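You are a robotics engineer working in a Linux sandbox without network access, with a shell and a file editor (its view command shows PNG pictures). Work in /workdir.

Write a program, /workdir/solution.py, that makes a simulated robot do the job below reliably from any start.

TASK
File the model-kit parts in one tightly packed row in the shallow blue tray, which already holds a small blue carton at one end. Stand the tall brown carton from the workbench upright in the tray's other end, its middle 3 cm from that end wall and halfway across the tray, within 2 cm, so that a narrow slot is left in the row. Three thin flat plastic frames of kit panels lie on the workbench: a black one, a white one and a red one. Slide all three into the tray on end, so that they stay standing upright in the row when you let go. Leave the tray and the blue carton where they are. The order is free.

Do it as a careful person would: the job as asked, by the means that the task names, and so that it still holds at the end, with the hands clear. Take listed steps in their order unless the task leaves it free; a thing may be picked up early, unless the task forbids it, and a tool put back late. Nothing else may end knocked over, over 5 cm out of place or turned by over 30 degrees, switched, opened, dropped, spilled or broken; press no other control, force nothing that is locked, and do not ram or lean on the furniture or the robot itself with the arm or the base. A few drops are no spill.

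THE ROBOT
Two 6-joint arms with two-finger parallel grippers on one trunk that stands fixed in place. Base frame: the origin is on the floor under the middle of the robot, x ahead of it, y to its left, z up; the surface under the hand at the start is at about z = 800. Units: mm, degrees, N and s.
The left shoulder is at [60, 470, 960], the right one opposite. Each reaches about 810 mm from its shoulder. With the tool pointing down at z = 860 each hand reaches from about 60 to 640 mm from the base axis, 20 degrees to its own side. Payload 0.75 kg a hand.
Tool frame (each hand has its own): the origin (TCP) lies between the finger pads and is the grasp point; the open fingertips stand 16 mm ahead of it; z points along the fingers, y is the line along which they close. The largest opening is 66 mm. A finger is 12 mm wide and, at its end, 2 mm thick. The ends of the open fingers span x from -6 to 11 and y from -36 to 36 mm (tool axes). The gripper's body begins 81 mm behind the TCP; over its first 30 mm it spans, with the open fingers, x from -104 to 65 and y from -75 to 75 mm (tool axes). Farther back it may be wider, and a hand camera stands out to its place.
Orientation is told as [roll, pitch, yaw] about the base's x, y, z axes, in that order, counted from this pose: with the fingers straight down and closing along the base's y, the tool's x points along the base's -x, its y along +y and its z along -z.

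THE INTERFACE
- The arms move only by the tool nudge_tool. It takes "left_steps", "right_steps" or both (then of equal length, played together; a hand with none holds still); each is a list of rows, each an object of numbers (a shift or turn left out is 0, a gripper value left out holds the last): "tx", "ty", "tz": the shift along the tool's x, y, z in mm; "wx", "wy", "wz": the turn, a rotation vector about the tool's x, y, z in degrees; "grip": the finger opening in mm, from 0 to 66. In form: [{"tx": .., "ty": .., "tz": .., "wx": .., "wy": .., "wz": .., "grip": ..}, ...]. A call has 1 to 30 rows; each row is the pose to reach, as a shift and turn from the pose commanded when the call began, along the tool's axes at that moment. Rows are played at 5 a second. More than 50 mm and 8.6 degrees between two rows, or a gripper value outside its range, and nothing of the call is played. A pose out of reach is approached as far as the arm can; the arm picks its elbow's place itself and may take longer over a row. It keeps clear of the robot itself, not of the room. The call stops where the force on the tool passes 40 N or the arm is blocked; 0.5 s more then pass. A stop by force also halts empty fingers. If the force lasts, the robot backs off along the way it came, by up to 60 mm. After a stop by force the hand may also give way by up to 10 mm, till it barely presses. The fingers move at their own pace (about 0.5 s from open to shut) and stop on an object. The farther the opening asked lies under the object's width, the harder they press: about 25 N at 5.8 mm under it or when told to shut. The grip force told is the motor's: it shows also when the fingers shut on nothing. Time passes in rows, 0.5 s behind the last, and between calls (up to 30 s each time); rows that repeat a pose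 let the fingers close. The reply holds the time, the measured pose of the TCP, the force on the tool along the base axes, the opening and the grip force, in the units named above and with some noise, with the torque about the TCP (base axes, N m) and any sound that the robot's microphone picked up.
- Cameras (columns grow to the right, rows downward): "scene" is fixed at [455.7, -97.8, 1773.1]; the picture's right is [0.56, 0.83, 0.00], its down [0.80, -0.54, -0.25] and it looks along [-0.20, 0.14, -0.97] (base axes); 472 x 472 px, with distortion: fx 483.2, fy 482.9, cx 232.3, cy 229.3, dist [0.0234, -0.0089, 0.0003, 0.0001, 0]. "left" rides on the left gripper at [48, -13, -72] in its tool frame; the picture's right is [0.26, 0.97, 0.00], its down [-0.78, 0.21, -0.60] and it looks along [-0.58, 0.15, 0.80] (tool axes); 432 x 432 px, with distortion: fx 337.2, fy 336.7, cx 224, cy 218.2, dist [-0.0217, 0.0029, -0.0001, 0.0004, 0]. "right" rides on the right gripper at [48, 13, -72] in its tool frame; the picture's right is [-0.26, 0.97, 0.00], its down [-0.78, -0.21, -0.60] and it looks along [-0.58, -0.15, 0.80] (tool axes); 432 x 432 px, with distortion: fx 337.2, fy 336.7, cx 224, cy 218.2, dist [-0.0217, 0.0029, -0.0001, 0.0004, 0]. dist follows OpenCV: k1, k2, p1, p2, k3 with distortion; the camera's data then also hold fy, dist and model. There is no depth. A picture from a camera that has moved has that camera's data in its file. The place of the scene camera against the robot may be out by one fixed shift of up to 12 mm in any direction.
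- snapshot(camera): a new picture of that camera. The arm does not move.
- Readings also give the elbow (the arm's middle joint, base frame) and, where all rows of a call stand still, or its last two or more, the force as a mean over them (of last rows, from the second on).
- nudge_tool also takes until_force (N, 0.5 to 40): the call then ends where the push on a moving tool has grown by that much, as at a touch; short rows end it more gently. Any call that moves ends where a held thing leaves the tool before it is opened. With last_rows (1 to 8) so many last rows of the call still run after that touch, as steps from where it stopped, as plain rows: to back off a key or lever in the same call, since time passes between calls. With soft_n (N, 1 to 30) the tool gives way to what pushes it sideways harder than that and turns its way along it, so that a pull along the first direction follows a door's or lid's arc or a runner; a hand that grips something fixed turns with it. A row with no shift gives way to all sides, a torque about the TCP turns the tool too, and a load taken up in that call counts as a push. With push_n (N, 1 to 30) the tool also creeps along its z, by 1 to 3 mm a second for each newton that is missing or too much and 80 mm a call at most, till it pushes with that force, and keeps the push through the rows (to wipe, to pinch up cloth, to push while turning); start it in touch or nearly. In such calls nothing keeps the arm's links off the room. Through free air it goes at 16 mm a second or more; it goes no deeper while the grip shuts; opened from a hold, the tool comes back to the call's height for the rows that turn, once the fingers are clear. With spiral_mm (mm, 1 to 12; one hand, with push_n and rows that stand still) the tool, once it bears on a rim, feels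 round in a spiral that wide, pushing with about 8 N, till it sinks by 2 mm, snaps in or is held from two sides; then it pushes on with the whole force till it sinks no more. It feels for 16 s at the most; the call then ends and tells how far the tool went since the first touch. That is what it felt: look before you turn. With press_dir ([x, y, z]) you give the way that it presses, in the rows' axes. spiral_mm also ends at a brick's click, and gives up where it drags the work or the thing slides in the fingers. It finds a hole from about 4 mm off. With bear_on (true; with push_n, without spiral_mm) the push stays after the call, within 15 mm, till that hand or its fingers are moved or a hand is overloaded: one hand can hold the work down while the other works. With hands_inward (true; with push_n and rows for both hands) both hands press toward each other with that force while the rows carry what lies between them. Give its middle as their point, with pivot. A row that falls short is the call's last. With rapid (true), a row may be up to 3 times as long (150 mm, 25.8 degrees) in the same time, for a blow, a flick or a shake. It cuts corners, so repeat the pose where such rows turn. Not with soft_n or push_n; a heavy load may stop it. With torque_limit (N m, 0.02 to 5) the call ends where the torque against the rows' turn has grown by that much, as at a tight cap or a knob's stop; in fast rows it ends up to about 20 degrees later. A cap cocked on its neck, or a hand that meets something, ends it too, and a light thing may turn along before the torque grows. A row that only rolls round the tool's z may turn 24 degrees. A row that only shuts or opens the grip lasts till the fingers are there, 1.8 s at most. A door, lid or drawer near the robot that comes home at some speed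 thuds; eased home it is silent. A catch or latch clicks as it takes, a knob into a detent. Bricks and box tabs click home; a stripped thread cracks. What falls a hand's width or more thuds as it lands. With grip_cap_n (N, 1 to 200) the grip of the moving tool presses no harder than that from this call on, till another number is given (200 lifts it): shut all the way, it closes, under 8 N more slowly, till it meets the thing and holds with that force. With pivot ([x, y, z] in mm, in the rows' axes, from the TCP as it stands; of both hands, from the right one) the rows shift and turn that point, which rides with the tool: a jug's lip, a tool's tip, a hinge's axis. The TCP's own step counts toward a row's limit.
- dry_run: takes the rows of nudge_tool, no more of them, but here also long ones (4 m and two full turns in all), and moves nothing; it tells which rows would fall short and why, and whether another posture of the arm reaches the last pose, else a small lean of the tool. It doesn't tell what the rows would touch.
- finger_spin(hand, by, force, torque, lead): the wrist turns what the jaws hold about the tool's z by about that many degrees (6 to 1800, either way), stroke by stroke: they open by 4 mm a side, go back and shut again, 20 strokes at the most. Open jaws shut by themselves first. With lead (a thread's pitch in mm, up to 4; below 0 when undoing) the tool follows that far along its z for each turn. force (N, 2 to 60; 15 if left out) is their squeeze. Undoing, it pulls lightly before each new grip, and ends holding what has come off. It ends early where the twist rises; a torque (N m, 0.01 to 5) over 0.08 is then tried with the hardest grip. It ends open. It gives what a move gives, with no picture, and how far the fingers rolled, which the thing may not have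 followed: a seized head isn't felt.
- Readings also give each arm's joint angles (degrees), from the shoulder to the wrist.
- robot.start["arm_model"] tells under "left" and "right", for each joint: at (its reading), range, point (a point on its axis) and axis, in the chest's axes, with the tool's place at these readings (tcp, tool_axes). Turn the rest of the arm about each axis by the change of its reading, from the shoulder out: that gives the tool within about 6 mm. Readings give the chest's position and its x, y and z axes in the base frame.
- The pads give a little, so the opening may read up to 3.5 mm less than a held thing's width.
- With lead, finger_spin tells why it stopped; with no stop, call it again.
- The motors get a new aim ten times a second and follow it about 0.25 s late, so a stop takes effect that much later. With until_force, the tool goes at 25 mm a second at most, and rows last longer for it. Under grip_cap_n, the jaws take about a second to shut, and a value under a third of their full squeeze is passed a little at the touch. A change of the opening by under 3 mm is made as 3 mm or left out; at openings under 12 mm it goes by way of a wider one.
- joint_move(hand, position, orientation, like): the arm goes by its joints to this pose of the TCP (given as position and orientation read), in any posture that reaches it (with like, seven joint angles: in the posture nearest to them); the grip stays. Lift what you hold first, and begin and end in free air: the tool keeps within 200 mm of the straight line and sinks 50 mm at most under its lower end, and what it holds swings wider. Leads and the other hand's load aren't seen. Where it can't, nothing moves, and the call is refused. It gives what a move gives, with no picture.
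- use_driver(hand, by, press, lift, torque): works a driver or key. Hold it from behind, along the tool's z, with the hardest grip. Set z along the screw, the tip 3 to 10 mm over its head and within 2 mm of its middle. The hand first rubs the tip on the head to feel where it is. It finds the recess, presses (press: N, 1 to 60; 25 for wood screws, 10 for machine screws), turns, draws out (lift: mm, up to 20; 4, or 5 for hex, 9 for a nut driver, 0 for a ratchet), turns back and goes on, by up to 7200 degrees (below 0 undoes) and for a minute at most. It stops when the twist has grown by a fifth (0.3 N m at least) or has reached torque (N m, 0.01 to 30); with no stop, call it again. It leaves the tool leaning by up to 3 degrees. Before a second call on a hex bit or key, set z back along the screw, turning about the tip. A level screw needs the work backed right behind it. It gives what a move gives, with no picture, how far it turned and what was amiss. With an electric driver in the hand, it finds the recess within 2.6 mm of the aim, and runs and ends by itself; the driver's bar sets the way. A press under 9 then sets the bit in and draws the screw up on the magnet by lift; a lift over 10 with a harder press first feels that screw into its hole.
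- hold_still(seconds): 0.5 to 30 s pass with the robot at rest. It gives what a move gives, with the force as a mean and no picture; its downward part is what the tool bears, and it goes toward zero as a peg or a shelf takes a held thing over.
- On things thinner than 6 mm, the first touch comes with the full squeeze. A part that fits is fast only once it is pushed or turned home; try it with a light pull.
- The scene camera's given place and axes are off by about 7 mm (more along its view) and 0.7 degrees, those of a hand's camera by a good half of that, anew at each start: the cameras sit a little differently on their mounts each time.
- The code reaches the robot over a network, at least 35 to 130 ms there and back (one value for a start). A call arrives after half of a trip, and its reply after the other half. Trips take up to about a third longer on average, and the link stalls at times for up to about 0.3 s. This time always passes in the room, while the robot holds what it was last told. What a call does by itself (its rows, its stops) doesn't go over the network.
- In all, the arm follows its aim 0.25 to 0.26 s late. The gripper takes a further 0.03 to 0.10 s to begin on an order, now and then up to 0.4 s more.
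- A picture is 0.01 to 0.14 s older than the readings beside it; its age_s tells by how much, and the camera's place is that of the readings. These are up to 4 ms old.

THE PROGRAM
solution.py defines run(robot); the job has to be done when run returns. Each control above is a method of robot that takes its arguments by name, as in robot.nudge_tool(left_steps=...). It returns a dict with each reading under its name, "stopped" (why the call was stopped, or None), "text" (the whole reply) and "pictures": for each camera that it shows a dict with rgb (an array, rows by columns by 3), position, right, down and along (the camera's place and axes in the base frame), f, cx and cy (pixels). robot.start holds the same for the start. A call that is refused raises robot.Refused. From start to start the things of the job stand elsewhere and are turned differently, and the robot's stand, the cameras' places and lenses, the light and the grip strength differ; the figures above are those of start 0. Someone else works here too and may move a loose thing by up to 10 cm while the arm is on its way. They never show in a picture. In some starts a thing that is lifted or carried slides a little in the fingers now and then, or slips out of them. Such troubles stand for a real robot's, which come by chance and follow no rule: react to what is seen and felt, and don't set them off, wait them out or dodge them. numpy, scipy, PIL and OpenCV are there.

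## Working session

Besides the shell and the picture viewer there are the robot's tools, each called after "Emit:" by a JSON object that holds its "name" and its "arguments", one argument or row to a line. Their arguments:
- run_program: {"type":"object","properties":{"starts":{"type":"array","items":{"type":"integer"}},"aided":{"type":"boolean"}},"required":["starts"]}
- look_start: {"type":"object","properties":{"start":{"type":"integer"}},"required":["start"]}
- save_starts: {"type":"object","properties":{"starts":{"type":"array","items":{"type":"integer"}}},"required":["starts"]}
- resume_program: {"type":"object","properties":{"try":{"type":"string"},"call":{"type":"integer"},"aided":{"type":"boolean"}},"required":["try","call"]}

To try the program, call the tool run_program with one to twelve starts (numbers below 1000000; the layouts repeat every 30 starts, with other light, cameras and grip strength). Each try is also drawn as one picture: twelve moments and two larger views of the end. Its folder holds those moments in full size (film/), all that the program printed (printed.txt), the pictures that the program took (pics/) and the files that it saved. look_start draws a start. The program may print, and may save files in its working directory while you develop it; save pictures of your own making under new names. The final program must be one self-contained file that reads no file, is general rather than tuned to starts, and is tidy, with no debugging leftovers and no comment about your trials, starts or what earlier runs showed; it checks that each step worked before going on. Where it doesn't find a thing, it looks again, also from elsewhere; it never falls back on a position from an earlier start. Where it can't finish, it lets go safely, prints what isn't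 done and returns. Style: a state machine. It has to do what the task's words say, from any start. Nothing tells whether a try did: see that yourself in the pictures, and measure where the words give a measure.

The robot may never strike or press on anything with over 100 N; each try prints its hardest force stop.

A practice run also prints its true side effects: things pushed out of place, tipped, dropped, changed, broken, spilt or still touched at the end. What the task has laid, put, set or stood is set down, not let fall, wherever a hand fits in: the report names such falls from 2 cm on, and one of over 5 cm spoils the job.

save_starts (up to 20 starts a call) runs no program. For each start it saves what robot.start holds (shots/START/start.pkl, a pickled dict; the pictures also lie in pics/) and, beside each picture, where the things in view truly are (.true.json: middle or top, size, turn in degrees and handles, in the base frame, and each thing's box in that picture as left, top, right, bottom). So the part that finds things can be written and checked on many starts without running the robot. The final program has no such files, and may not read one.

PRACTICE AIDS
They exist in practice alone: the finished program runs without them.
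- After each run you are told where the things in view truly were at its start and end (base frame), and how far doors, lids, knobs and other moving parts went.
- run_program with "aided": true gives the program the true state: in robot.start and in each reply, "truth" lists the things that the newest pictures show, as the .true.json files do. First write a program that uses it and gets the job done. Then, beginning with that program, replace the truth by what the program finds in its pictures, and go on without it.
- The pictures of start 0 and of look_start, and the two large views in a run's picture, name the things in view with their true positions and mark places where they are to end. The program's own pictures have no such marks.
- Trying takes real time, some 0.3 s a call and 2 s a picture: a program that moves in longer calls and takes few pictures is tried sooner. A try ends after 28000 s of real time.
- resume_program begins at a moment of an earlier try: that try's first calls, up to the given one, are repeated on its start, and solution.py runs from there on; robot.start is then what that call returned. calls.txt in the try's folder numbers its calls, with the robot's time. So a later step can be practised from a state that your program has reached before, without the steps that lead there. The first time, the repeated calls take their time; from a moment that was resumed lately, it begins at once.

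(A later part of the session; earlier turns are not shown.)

```bash
cd /workdir && ls -la . src runs && cat src/a_geom.py src/b_vision.py
```

```text
.:
total 4104
drwxr-xr-x  7 agent agent    4096 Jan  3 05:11 .
drwxr-xr-x 22 root  root     4096 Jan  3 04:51 ..
-rw-r--r--  1 agent agent    1764 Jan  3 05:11 dev.py
-rw-r--r--  1 agent agent    3130 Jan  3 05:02 fitfinger.py
-rw-r--r--  1 agent agent 4103896 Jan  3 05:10 m1.png
-rw-r--r--  1 agent agent     376 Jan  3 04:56 mont.py
drwxr-xr-x  2 agent agent    4096 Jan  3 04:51 pics
drwxr-xr-x  7 agent agent    4096 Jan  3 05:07 runs
drwxr-xr-x 42 agent agent    4096 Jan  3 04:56 shots
-rw-r--r--  1 agent agent    1841 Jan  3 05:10 show.py
-rw-r--r--  1 agent agent   33446 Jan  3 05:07 solution.py
drwxr-xr-x  2 agent agent    4096 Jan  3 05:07 src
drwxr-xr-x  3 agent agent    4096 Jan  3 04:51 start0
-rw-r--r--  1 agent agent     746 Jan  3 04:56 t0.py
-rw-r--r--  1 agent agent     388 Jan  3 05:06 t1.py
-rw-r--r--  1 agent agent    1215 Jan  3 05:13 t_find.py

runs:
total 28
drwxr-xr-x 7 agent agent 4096 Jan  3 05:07 .
drwxr-xr-x 7 agent agent 4096 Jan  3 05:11 ..
drwxr-xr-x 4 agent agent 4096 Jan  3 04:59 003_start0
drwxr-xr-x 4 agent agent 4096 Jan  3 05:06 004_start0
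drwxr-xr-x 4 agent agent 4096 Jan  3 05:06 004_start11
drwxr-xr-x 4 agent agent 4096 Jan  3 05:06 004_start5
drwxr-xr-x 4 agent agent 4096 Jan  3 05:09 005_start0

src:
total 68
drwxr-xr-x 2 agent agent  4096 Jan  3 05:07 .
drwxr-xr-x 7 agent agent  4096 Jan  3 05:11 ..
-rw-r--r-- 1 agent agent  1384 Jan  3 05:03 a_geom.py
-rw-r--r-- 1 agent agent 20978 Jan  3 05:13 b_vision.py
-rw-r--r-- 1 agent agent  1694 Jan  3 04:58 base0.py
-rw-r--r-- 1 agent agent  8192 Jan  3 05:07 c_arm.py
-rw-r--r-- 1 agent agent  1298 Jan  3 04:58 exp1.py
-rw-r--r-- 1 agent agent  1658 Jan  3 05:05 exp2.py
-rw-r--r-- 1 agent agent  4726 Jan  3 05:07 exp3.py
-rw-r--r-- 1 agent agent  1874 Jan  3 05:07 x_log.py
import cv2
import numpy as np
from scipy.ndimage import map_coordinates
from scipy.spatial.transform import Rotation

# ---------------------------------------------------------------- geometry (mm, degrees)

HANDS = ("left", "right")
FINGERS_DOWN = np.diag([-1.0, 1.0, -1.0])


def rot(vector):
    return Rotation.from_rotvec(np.asarray(vector, float), degrees=True).as_matrix()


def rotvec(matrix):
    return Rotation.from_matrix(matrix[:3, :3]).as_rotvec(degrees=True)


def pose(rotation, position=(0, 0, 0)):
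    out = np.eye(4)
    out[:3, :3] = rotation[:3, :3]
    out[:3, 3] = position
    return out


def shift(x=0.0, y=0.0, z=0.0):
    return pose(np.eye(3), (x, y, z))


def turn(x=0.0, y=0.0, z=0.0):
    return pose(rot((x, y, z)))


def inv(T):
    return pose(T[:3, :3].T, -T[:3, :3].T @ T[:3, 3])


def apply(T, points):
    return np.asarray(points, float) @ T[:3, :3].T + T[:3, 3]


def norm(vector):
    return np.linalg.norm(vector, axis=-1)


def yaw_of(T):
    return np.degrees(np.arctan2(T[1, 0], T[0, 0]))


def wrap(angle, period=360.0):
    return (angle + period / 2) % period - period / 2


def apart(A, B):
    """Distance and angle between two poses."""
    return norm(A[:3, 3] - B[:3, 3]), norm(rotvec(inv(A) @ B))


def blend(A, B, share):
    return pose(A[:3, :3] @ rot(rotvec(inv(A) @ B) * share), A[:3, 3] + (B[:3, 3] - A[:3, 3]) * share)


# ---------------------------------------------------------------- models of the things

class Shape:
    """A union of boxes (middle, size), with sample points on its edges and faces."""

    def __init__(self, boxes, spacing, keep=None):
        self.middle = np.array([box[0] for box in boxes], float)
        self.half = np.array([box[1] for box in boxes], float) / 2
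        self.centre = self.middle.mean(0)
        axes = np.eye(3)
        edges, faces = [], []
        for middle, half in zip(self.middle, self.half):
            ticks = [((np.arange(n) + 0.5) / n * 2 - 1) * h
                     for h, n in zip(half, np.maximum(np.round(2 * half / spacing), 1))]
            for i, j, k in ((0, 1, 2), (1, 2, 0), (2, 0, 1)):
                for a in (axes[j], -axes[j]):
                    faces += [(middle + a * half + axes[i] * s + axes[k] * t, a)
                              for s in ticks[i][::2] for t in ticks[k][::2]]
                    for b in (axes[k], -axes[k]):
                        edges += [(middle + (a + b) * half + axes[i] * t, axes[i], a, b, 2 * half[[i, j, k]])
                                  for t in ticks[i] if half[i] > 5]
        edges, faces = np.array(edges), np.array(faces)
        across = 0.2 * (edges[:, 2] - edges[:, 3])
        real = np.ones(len(edges), bool) if keep is None else keep(edges)
        for along in (-1.2, 0, 1.2):
            spot = edges[:, 0] + along * edges[:, 1]
            real &= (self.distance(spot + across) > 0) & (self.distance(spot - across) > 0)
        self.edges = edges[real]
        self.faces = faces[self.distance(faces[:, 0] + 0.2 * faces[:, 1]) > 0]

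    def distance(self, points):
        out = np.abs(points[:, None] - self.middle) - self.half
        return (norm(np.maximum(out, 0)) + np.minimum(out.max(2), 0)).min(1)

    def hides(self, eye, points):
        ray = (points - eye)[:, None] + 1e-9
        one, two = (self.middle - self.half - eye) / ray, (self.middle + self.half - eye) / ray
        enter, leave = np.minimum(one, two).max(2), np.maximum(one, two).min(2)
        return ((enter < leave) & (enter < 1) & (leave > 0)).any(1)


def clear_of_round_corners(edges):
    x, y, z = np.abs(edges[:, 0]).T
    return ((x < 35) | (y < 55)) & (z > 10)


# A frame's x runs along its length. A carton's and the tray's y runs along the row.
FRAME = Shape([((0, y, 0), (90, 3, 2.6)) for y in (-26, 26)]
              + [((x, 0, 0), (3, 49, 2.6)) for x in (-43.5, -15, 15, 43.5)]
              + [((x, 0, -0.2), (16, 34, 0.8)) for x in (-29, 0, 29)], 4)
FRAME_SLAB = Shape([((0, 0, 0), (92, 57, 4))], 20)
BROWN = Shape([((0, 0, 45), (75, 50, 90))], 4)
BLUE = Shape([((0, 0, 35), (50, 60, 70))], 4)
TRAY_BOXES = ([((0, 0, 2), (84, 124, 4))] + [((x, 0, 12.5), (3, 130, 25)) for x in (-43.5, 43.5)]
              + [((0, y, 12.5), (84, 3, 25)) for y in (-63.5, 63.5)])
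TRAY = Shape(TRAY_BOXES, 20)
TRAY_WITH_BLUE = Shape(TRAY_BOXES + [((0, -30, 39), (50, 60, 70))], 4, clear_of_round_corners)


def finger_outline(gap, side, length=30.0):
    """Outer edge, tip and inner edge of one finger as the hand camera sees them (tool frame)."""
    outer, front, back = (6.72, gap / 2 + 2.65, 16), (6.72, gap / 2, 16), (-2.97, gap / 2, 16)
    points = [np.add(outer, np.multiply((0.204, 0.422, -1), 0.6 * length)), outer, front, back,
              np.add(back, np.multiply((-0.357, 0.098, -1), length))]
    return np.array(points) * (1, side, 1)


# ---------------------------------------------------------------- vision

def ramp(values, zero, one):
    return np.clip((values - zero) / (one - zero), 0, 1)


def blur(image, sigma):
    return cv2.GaussianBlur(image, (0, 0), sigma)


def colour_maps(light, red, blue):
    """How much each pixel looks like each colour, from 0 to 1."""
    neutral = ramp(blue, 0.41, 0.37) * ramp(red, 0.10, 0.06) * ramp(red, -0.07, -0.04)
    maps = {
        "blue": ramp(blue, 0.33, 0.37) * ramp(red, -0.03, -0.06),
        "red": ramp(red, 0.10, 0.14) * ramp(red + 0.5 * blue, 0.19, 0.24),
        "brown": ramp(blue, 0.14, 0.19) * ramp(blue, 0.32, 0.28) * ramp(red, 0.01, 0.035) * ramp(red, 0.19, 0.15),
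        "white": ramp(blue, 0.23, 0.28) * neutral * ramp(light, 0.5, 0.8),
        "black": ramp(blue, 0.18, 0.25) * neutral * ramp(light, 0.85, 0.65),
        "bench": ramp(blue, 0.29, 0.26) * ramp(red, 0.0, 0.02) * ramp(light, 0.35, 0.5),
    }
    return {name: np.float32(values) for name, values in maps.items()}


def doubled(direction):
    """Unit vectors with their angle doubled, so that opposite directions agree."""
    return np.c_[direction[:, 0] ** 2 - direction[:, 1] ** 2, 2 * direction[:, 0] * direction[:, 1]]


def edge_directions(channels, valid):
    """For each pixel its edge normal, doubled, of length near 1 on a clear edge."""
    gx, gy = (cv2.Sobel(channels, cv2.CV_32F, *order, scale=1 / 8) for order in ((1, 0), (0, 1)))
    xx, xy, yy = (gx * gx).sum(2), (gx * gy).sum(2), (gy * gy).sum(2)
    grain = np.median((xx + yy)[valid > 0]) if valid.any() else 1.0
    scale = cv2.dilate(xx + yy, np.ones((3, 3))) + 4 * grain + 1e-9
    return np.float32(np.dstack([xx - yy, 2 * xy]) * (valid / scale)[..., None])


class Fit:
    """A fitted pose with the share of its edges and of its colour that the picture bears out."""

    def __init__(self, T, edges, colour, spread):
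        self.T, self.edges, self.colour, self.spread = T, edges, colour, spread
        self.good = edges > 0.55 and colour > 0.35

    def __lt__(self, other):
        return self.edges + 0.4 * self.colour < other.edges + 0.4 * other.colour


class View:
    """An undistorted picture with its camera's pose; fits shapes to the edges in it."""

    def __init__(self, picture, camera=None):
        self.K = np.array([[picture["f"], 0, picture["cx"]],
                           [0, picture.get("fy", picture["f"]), picture["cy"]], [0, 0, 1.0]])
        axes = np.array([picture["right"], picture["down"], picture["along"]]).T
        self.T = pose(axes, picture["position"]) if camera is None else camera
        self.size = picture["rgb"].shape[1::-1]
        grid = cv2.initUndistortRectifyMap(self.K, np.array(picture.get("dist", np.zeros(5)), float),
                                           None, self.K, self.size, cv2.CV_32FC1)
        self.rgb = cv2.remap(np.float32(picture["rgb"]), *grid, cv2.INTER_LINEAR, borderMode=cv2.BORDER_REPLICATE)
        red, green, blue = cv2.split(blur(self.rgb, 0.7))
        total = red + green + blue + 20
        light, redness, blueness = total / np.percentile(total, 70), (red - green) / total, (blue + 6) / total
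        self.channels = np.float32(np.dstack([light, 2.5 * redness * light, 2.5 * (blueness - 1 / 3) * light]))
        self.colours = colour_maps(light, redness, blueness)
        self.grain = 0.003 + np.percentile(norm(np.diff(self.channels, axis=0)), 45)
        self.blurred = {}
        self.valid = np.zeros(total.shape, np.uint8)
        self.valid[4:-4, 4:-4] = 1
        self.random = np.random.default_rng(0)

    def mask_fingers(self, tool, gap):
        for side in (-1, 1):
            points = np.vstack([finger_outline(gap, side, 90), [(-20, side * (gap / 2 + 60), -50)]])
            hull = cv2.convexHull(np.int32(self.project(apply(tool, points))))
            cv2.fillConvexPoly(self.valid, hull, 0)
            cv2.polylines(self.valid, [hull], True, 0, 7)

    def project(self, points):
        local = (points - self.T[:3, 3]) @ self.T[:3, :3]
        return local[..., :2] / np.maximum(local[..., 2:], 5) * self.K.diagonal()[:2] + self.K[:2, 2]

    def at(self, image, pixels):
        index = np.clip(pixels + 0.5, 0, np.subtract(self.size, 1)).astype(int)
        return image[index[..., 1], index[..., 0]]

    def unhidden(self, points, bodies):
        seen = self.at(self.valid, self.project(points)) > 0
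        for shape, T in bodies:
            seen &= ~shape.hides(apply(inv(T), self.T[:3, 3]), apply(inv(T), points))
        return seen

    def visible_edges(self, shape, T, others):
        """Edge points in view, their outward normals in the picture, their sharpness, and which are on the outline."""
        point, along, one, two, size = shape.edges.transpose(1, 0, 2)
        seen = self.unhidden(apply(T, point + 0.05 * (one + two)), [(shape, T), *others])
        point, along, one, two, size = shape.edges[seen].transpose(1, 0, 2)
        eye = apply(inv(T), self.T[:3, 3])
        sight = eye - point
        aside = np.cross(along, sight)
        sharp = np.minimum(1.0, 1.5 * norm(aside) / norm(sight))
        aside *= (1.5 * norm(sight) / self.K[0, 0] / norm(aside))[:, None]
        ahead, behind = (shape.hides(eye, eye + 3 * (point + way * aside - eye)) for way in (1, -1))
        aside[ahead] *= -1
        pixel = self.project(apply(T, point))
        tangent = self.project(apply(T, point + along)) - pixel
        normal = tangent[:, ::-1] * (1, -1) / (norm(tangent)[:, None] + 1e-9)
        normal *= np.sign(((self.project(apply(T, point + aside)) - pixel) * normal).sum(1))[:, None]
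        for face, other, width in ((one, two, size[:, 2:]), (two, one, size[:, 1:2])):
            strip = np.abs(((self.project(apply(T, point - other * width)) - pixel) * normal).sum(1))
            sharp /= 1 + ((face * sight).sum(1) > 0) * np.minimum(strip, 2) ** 2 * ramp(strip, 6, 3)
        return point, normal, sharp, ahead != behind

    def visible_faces(self, shape, T, others):
        point, normal = shape.faces.transpose(1, 0, 2)
        sight = apply(inv(T), self.T[:3, 3]) - point
        facing = (normal * sight).sum(1) > 0.2 * norm(sight)
        return point[facing & self.unhidden(apply(T, point + 0.05 * normal), [(shape, T), *others])]

    def nearest_edges(self, pixel, normal, reach):
        """Offset along each normal to the best edge within reach, and whether there is one."""
        step = 0.5
        offsets = np.arange(-reach - 1, reach + 1.01, step)
        tangent = normal[:, ::-1] * (1, -1)
        spots = (pixel[:, None, None] + normal[:, None, None] * offsets[:, None, None]
                 + tangent[:, None, None] * np.arange(-2.0, 3)[:, None])
        profile = np.stack([map_coordinates(channel, [spots[..., 1], spots[..., 0]], order=1, mode="nearest").mean(2)
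                            for channel in cv2.split(self.channels)], -1)
        slope = norm(profile[:, 2:] - profile[:, :-2])
        before, here, after = slope[:, :-2], slope[:, 1:-1], slope[:, 2:]
        merit = np.sqrt(here) * (here > before) * (here >= after) * np.exp(-0.5 * (offsets[2:-2] / reach) ** 2)
        best = np.arange(len(pixel)), merit.argmax(1)
        fine = 0.5 * (after[best] - before[best]) / (2 * here[best] - before[best] - after[best] + 1e-9)
        found = ramp(here[best], self.grain, 2.2 * self.grain) * (merit[best] > 0)
        return offsets[2:-2][best[1]] + step * np.clip(fine, -1, 1), found

    def refine(self, shape, colour, start, prior, sigma, others=(), first_reach=3):
        """Robust least squares on the edges; sigma is the prior's spread (3 shifts, 3 turns, base axes)."""
        T = start
        for reach in (first_reach, 0.75 * first_reach, 2, 1.5, 1.5):
            point, normal, sharp, outline = self.visible_edges(shape, T, others)
            if len(point) < 12:
                return Fit(T, 0.0, 0.0, sigma)
            pixel = self.project(apply(T, point))
            offset, found = self.nearest_edges(pixel, normal, reach)
            moved = [self.project(apply(nudged(T, 0.01 * unit, shape.centre), point)) for unit in np.eye(6)]
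            slopes = ((moved - pixel) * normal).sum(2).T / 0.01
            pull = np.r_[apply(prior, shape.centre) - apply(T, shape.centre), rotvec(prior @ inv(T))]
            change = np.zeros(6)
            for _ in range(4):
                miss = offset - slopes @ change
                weight = 2 * sharp * found / (1 + (miss / (0.25 * reach ** 2)) ** 2) ** 2
                cover = np.linalg.inv(slopes.T @ (slopes * weight[:, None]) + np.diag(sigma ** -2.0))
                change = cover @ (slopes.T @ (weight * offset) + pull / sigma ** 2)
            T = nudged(T, change, shape.centre)
        inside = self.at(self.colours[colour], self.project(apply(T, self.visible_faces(shape, T, others))))
        borne_out = np.average(found * ramp(np.abs(miss), 1.2, 0.5), weights=sharp * (0.15 + outline))
        return Fit(T, borne_out, inside.sum() / max(len(inside), 1), np.sqrt(cover.diagonal()))

    def locate(self, shape, colour, guess, mm, degrees, others=()):
        """The pose near the guess that fits the picture best; mm and degrees tell how far off it may be."""
        sigma = np.r_[np.broadcast_to(mm, 3), np.broadcast_to(degrees, 3)].astype(float)
        fits = [self.refine(shape, colour, guess, guess, sigma, others)]
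        if fits[0].edges > 0.9 and fits[0].good:
            return fits[0]
        starts = [start for _, start in self.likely_shifts(shape, colour, guess, sigma, others, 4)]
        for start in starts + [None, None]:
            start = max(fits).T if start is None else start
            start = self.anneal(shape, colour, start, guess, sigma, others)
            fits += [self.refine(shape, colour, start, guess, sigma, others, reach) for reach in (2.5, 6)]
        return max(fits)

    def find(self, shape, colour, height, rim, degrees, others=()):
        """Search the whole bench for a level shape at that height, by its edges at `rim` above its origin."""
        x, y = np.meshgrid(np.arange(120, 740, 2.0), np.arange(-620, 620, 2.0))
        pixel = np.float32(self.project(np.dstack([x, y, 0 * x + height + rim])))
        valid = self.at(self.valid, pixel)
        directions = blur(edge_directions(cv2.remap(self.channels, pixel, None, cv2.INTER_LINEAR), valid), 0.7)
        tint = ramp(blur(self.at(self.colours[colour], pixel) * valid, 8), 0.0, 0.2)
        top = shape.edges[(np.abs(shape.edges[:, 0, 2] - rim) < 1.5) & (shape.edges[:, 1, 2] == 0)]
        yaws, scores = np.arange(0, 180, 6), []
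        for yaw in yaws:
            point, along = apply(turn(z=yaw), top[:, 0]), apply(turn(z=yaw), top[:, 1])
            template = np.zeros((85, 85, 2), np.float32)
            cell = np.int32(np.round(point / 2 + 42))
            template[cell[:, 1], cell[:, 0]] = -doubled(along) / len(top)
            scores.append(sum(cv2.filter2D(directions[..., i], -1, template[..., i]) for i in (0, 1)))
        score, best_yaw = np.max(scores, 0) * tint, yaws[np.argmax(scores, 0)]
        peaks = np.flatnonzero((score == cv2.dilate(score, np.ones((9, 9)))) & (score > 0.6 * score.max()))
        ends = (0, 180) if norm(shape.centre[:2]) > 1 else (0,)
        guesses = [shift(x.flat[peak], y.flat[peak], height) @ turn(z=best_yaw.flat[peak] + end)
                   for peak in peaks[np.argsort(-score.flat[peaks])][:6 // len(ends)] for end in ends]
        fits = [self.locate(shape, colour, guess, (2, 2, 4), (degrees, degrees, 3), others) for guess in guesses]
        return max([fit for fit in fits if fit.good], default=None)

    def levels(self, colour):
        """Edge directions and the colour's map, blurred from coarse to fine."""
        if colour not in self.blurred:
            layers = np.dstack([edge_directions(self.channels, self.valid),
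                                np.where(self.valid, self.colours[colour], np.float32(0.4))])
            self.blurred[colour] = [blur(layers, width) * np.float32([gain, gain, 1])
                                    for width, gain in ((4, 3), (2, 2), (1, 1.3))]
        return self.blurred[colour]

    def scorer(self, shape, T, others):
        """A function that rates many small changes of the pose at once against a blurred picture."""
        point, normal, sharp, outline = self.visible_edges(shape, T, others)
        weight = np.sqrt(sharp) * (0.4 + outline)
        some = self.random.permutation(len(point))[:130]
        face = self.random.permutation(self.visible_faces(shape, T, others))[:50]
        per_edge = np.c_[doubled(normal), 0 * weight] * weight[:, None]
        weights = np.vstack([per_edge[some] / (weight[some].sum() + 1),
                             np.tile((0, 0, 0.6 / (len(face) + 1)), (len(face), 1))])
        centre = apply(T, shape.centre)
        arms = apply(T, np.vstack([point[some], face])) - centre

        def score(changes, level):
            moved = arms @ rot(changes[:, 3:]).transpose(0, 2, 1) + (centre + changes[:, :3])[:, None]
            return np.einsum("npc,pc->n", self.at(level, self.project(moved)), weights)
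        return score

    def across_sight(self, point):
        """Two directions square to the line of sight to a point, and the size of a pixel there."""
        sight = point - self.T[:3, 3]
        return np.linalg.svd(sight[None])[2][1:], norm(sight) / self.K[0, 0]

    def likely_shifts(self, shape, colour, guess, sigma, others, count, level=0):
        """The best few (score, pose) among all shifts of the guess across the picture."""
        across, pixel = self.across_sight(apply(guess, shape.centre))
        spread = across * sigma[:3] ** 2
        ticks = np.arange(0, 3 * sigma[:3].max(), (3 - level) * pixel)
        ticks = np.r_[-ticks[:0:-1], ticks]
        seen = np.stack(np.meshgrid(ticks, ticks), -1).reshape(-1, 2)
        shifts = seen @ np.linalg.solve(spread @ across.T, spread)
        scores = self.scorer(shape, guess, others)(np.c_[shifts, 0 * shifts], self.levels(colour)[level])
        scores -= 0.005 * norm(shifts / sigma[:3]) ** 2
        found = []
        while len(found) < count and np.isfinite(scores.max()):
            best = scores.argmax()
            found.append((scores[best], shift(*shifts[best]) @ guess))
            scores[norm(seen - seen[best]) < 9 * pixel] = -np.inf
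        return found

    def anneal(self, shape, colour, start, prior, sigma, others):
        """Random search over all six degrees of freedom, narrowing as the blur is taken away."""
        across, pixel = self.across_sight(apply(start, shape.centre))
        cover = np.diag(sigma ** 2)
        cover[:3, :3] = np.linalg.inv(np.diag(sigma[:3] ** -2) + across.T @ across / (4 * pixel) ** 2)
        changes = self.random.multivariate_normal(np.zeros(6), cover, 600)
        begun = np.r_[apply(start, shape.centre) - apply(prior, shape.centre), rotvec(start @ inv(prior))]
        score = self.scorer(shape, start, others)
        for level in (0, 0, 1, 1, 1, 2, 2, 2, 2):
            scores = score(changes, self.levels(colour)[level]) - 0.004 * norm((changes + begun) / sigma) ** 2
            elite = changes[np.argsort(-scores)[:30]]
            scatter = self.random.normal(size=(300, 30)) @ (elite - elite.mean(0)) * 0.14
            changes = np.vstack([elite[:5], np.repeat(elite[:20], 15, 0) + scatter])
        return nudged(start, elite[0], shape.centre)


def nudged(T, change, centre):
    """The pose shifted, and turned about its own point `centre`, along the base axes."""
    pivot = apply(T, centre)
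    return pose(rot(change[3:]), pivot + change[:3]) @ shift(*-pivot) @ T


def fit_camera_mount(picture, tool, gap):
    """The hand camera's true pose in the tool frame, from the outlines of the two fingers."""
    view = View(picture)
    given = inv(tool) @ view.T
    share = np.linspace(0.12, 0.88, 12)[:, None]
    lines = [(outline[i], outline[i + 1], side) for side in (-1, 1)
             for outline in [finger_outline(gap, side)] for i in (0, 2, 3)]
    points = np.vstack([a + (b - a) * share for a, b, _ in lines])
    view.T = given
    tangent = np.repeat([side * (view.project(b) - view.project(a)) for a, b, side in lines], len(share), 0)
    normal = tangent[:, ::-1] * (1, -1) / -norm(tangent)[:, None]
    dark = view.colours["black"]
    moves = view.random.normal(size=(8000, 3)) * 5
    for width in (4, 2, 1):
        level, pixels = blur(dark, width), view.project(points - moves[:, None])
        contrast = view.at(level, pixels - 2 * width * normal) - view.at(level, pixels + 2 * width * normal)
        best = moves[contrast.mean(1).argmax()]
        moves = best + view.random.normal(size=(2000, 3)) * 0.3 * width
    change, sigma = np.r_[best, 0, 0, 0], np.array([4, 4, 5, 0.25, 0.25, 0.25])

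    def outline_at(values):
        view.T = nudged(given, values, np.zeros(3))
        return view.project(points)
    for reach in (3, 2, 2, 1.5):
        slopes = np.stack([((outline_at(change + 0.01 * unit) - outline_at(change)) * normal).sum(1)
                           for unit in np.eye(6)], 1) / 0.01
        offset, found = view.nearest_edges(outline_at(change), normal, reach)
        weight = 3 * found / (1 + (offset / (0.3 * reach)) ** 2)
        change = change + np.linalg.solve(slopes.T @ (slopes * weight[:, None]) + np.diag(sigma ** -2.0),
                                          slopes.T @ (weight * offset) - change / sigma ** 2)
    return nudged(given, change, np.zeros(3)), np.mean(found * (np.abs(offset) < 0.6))
```

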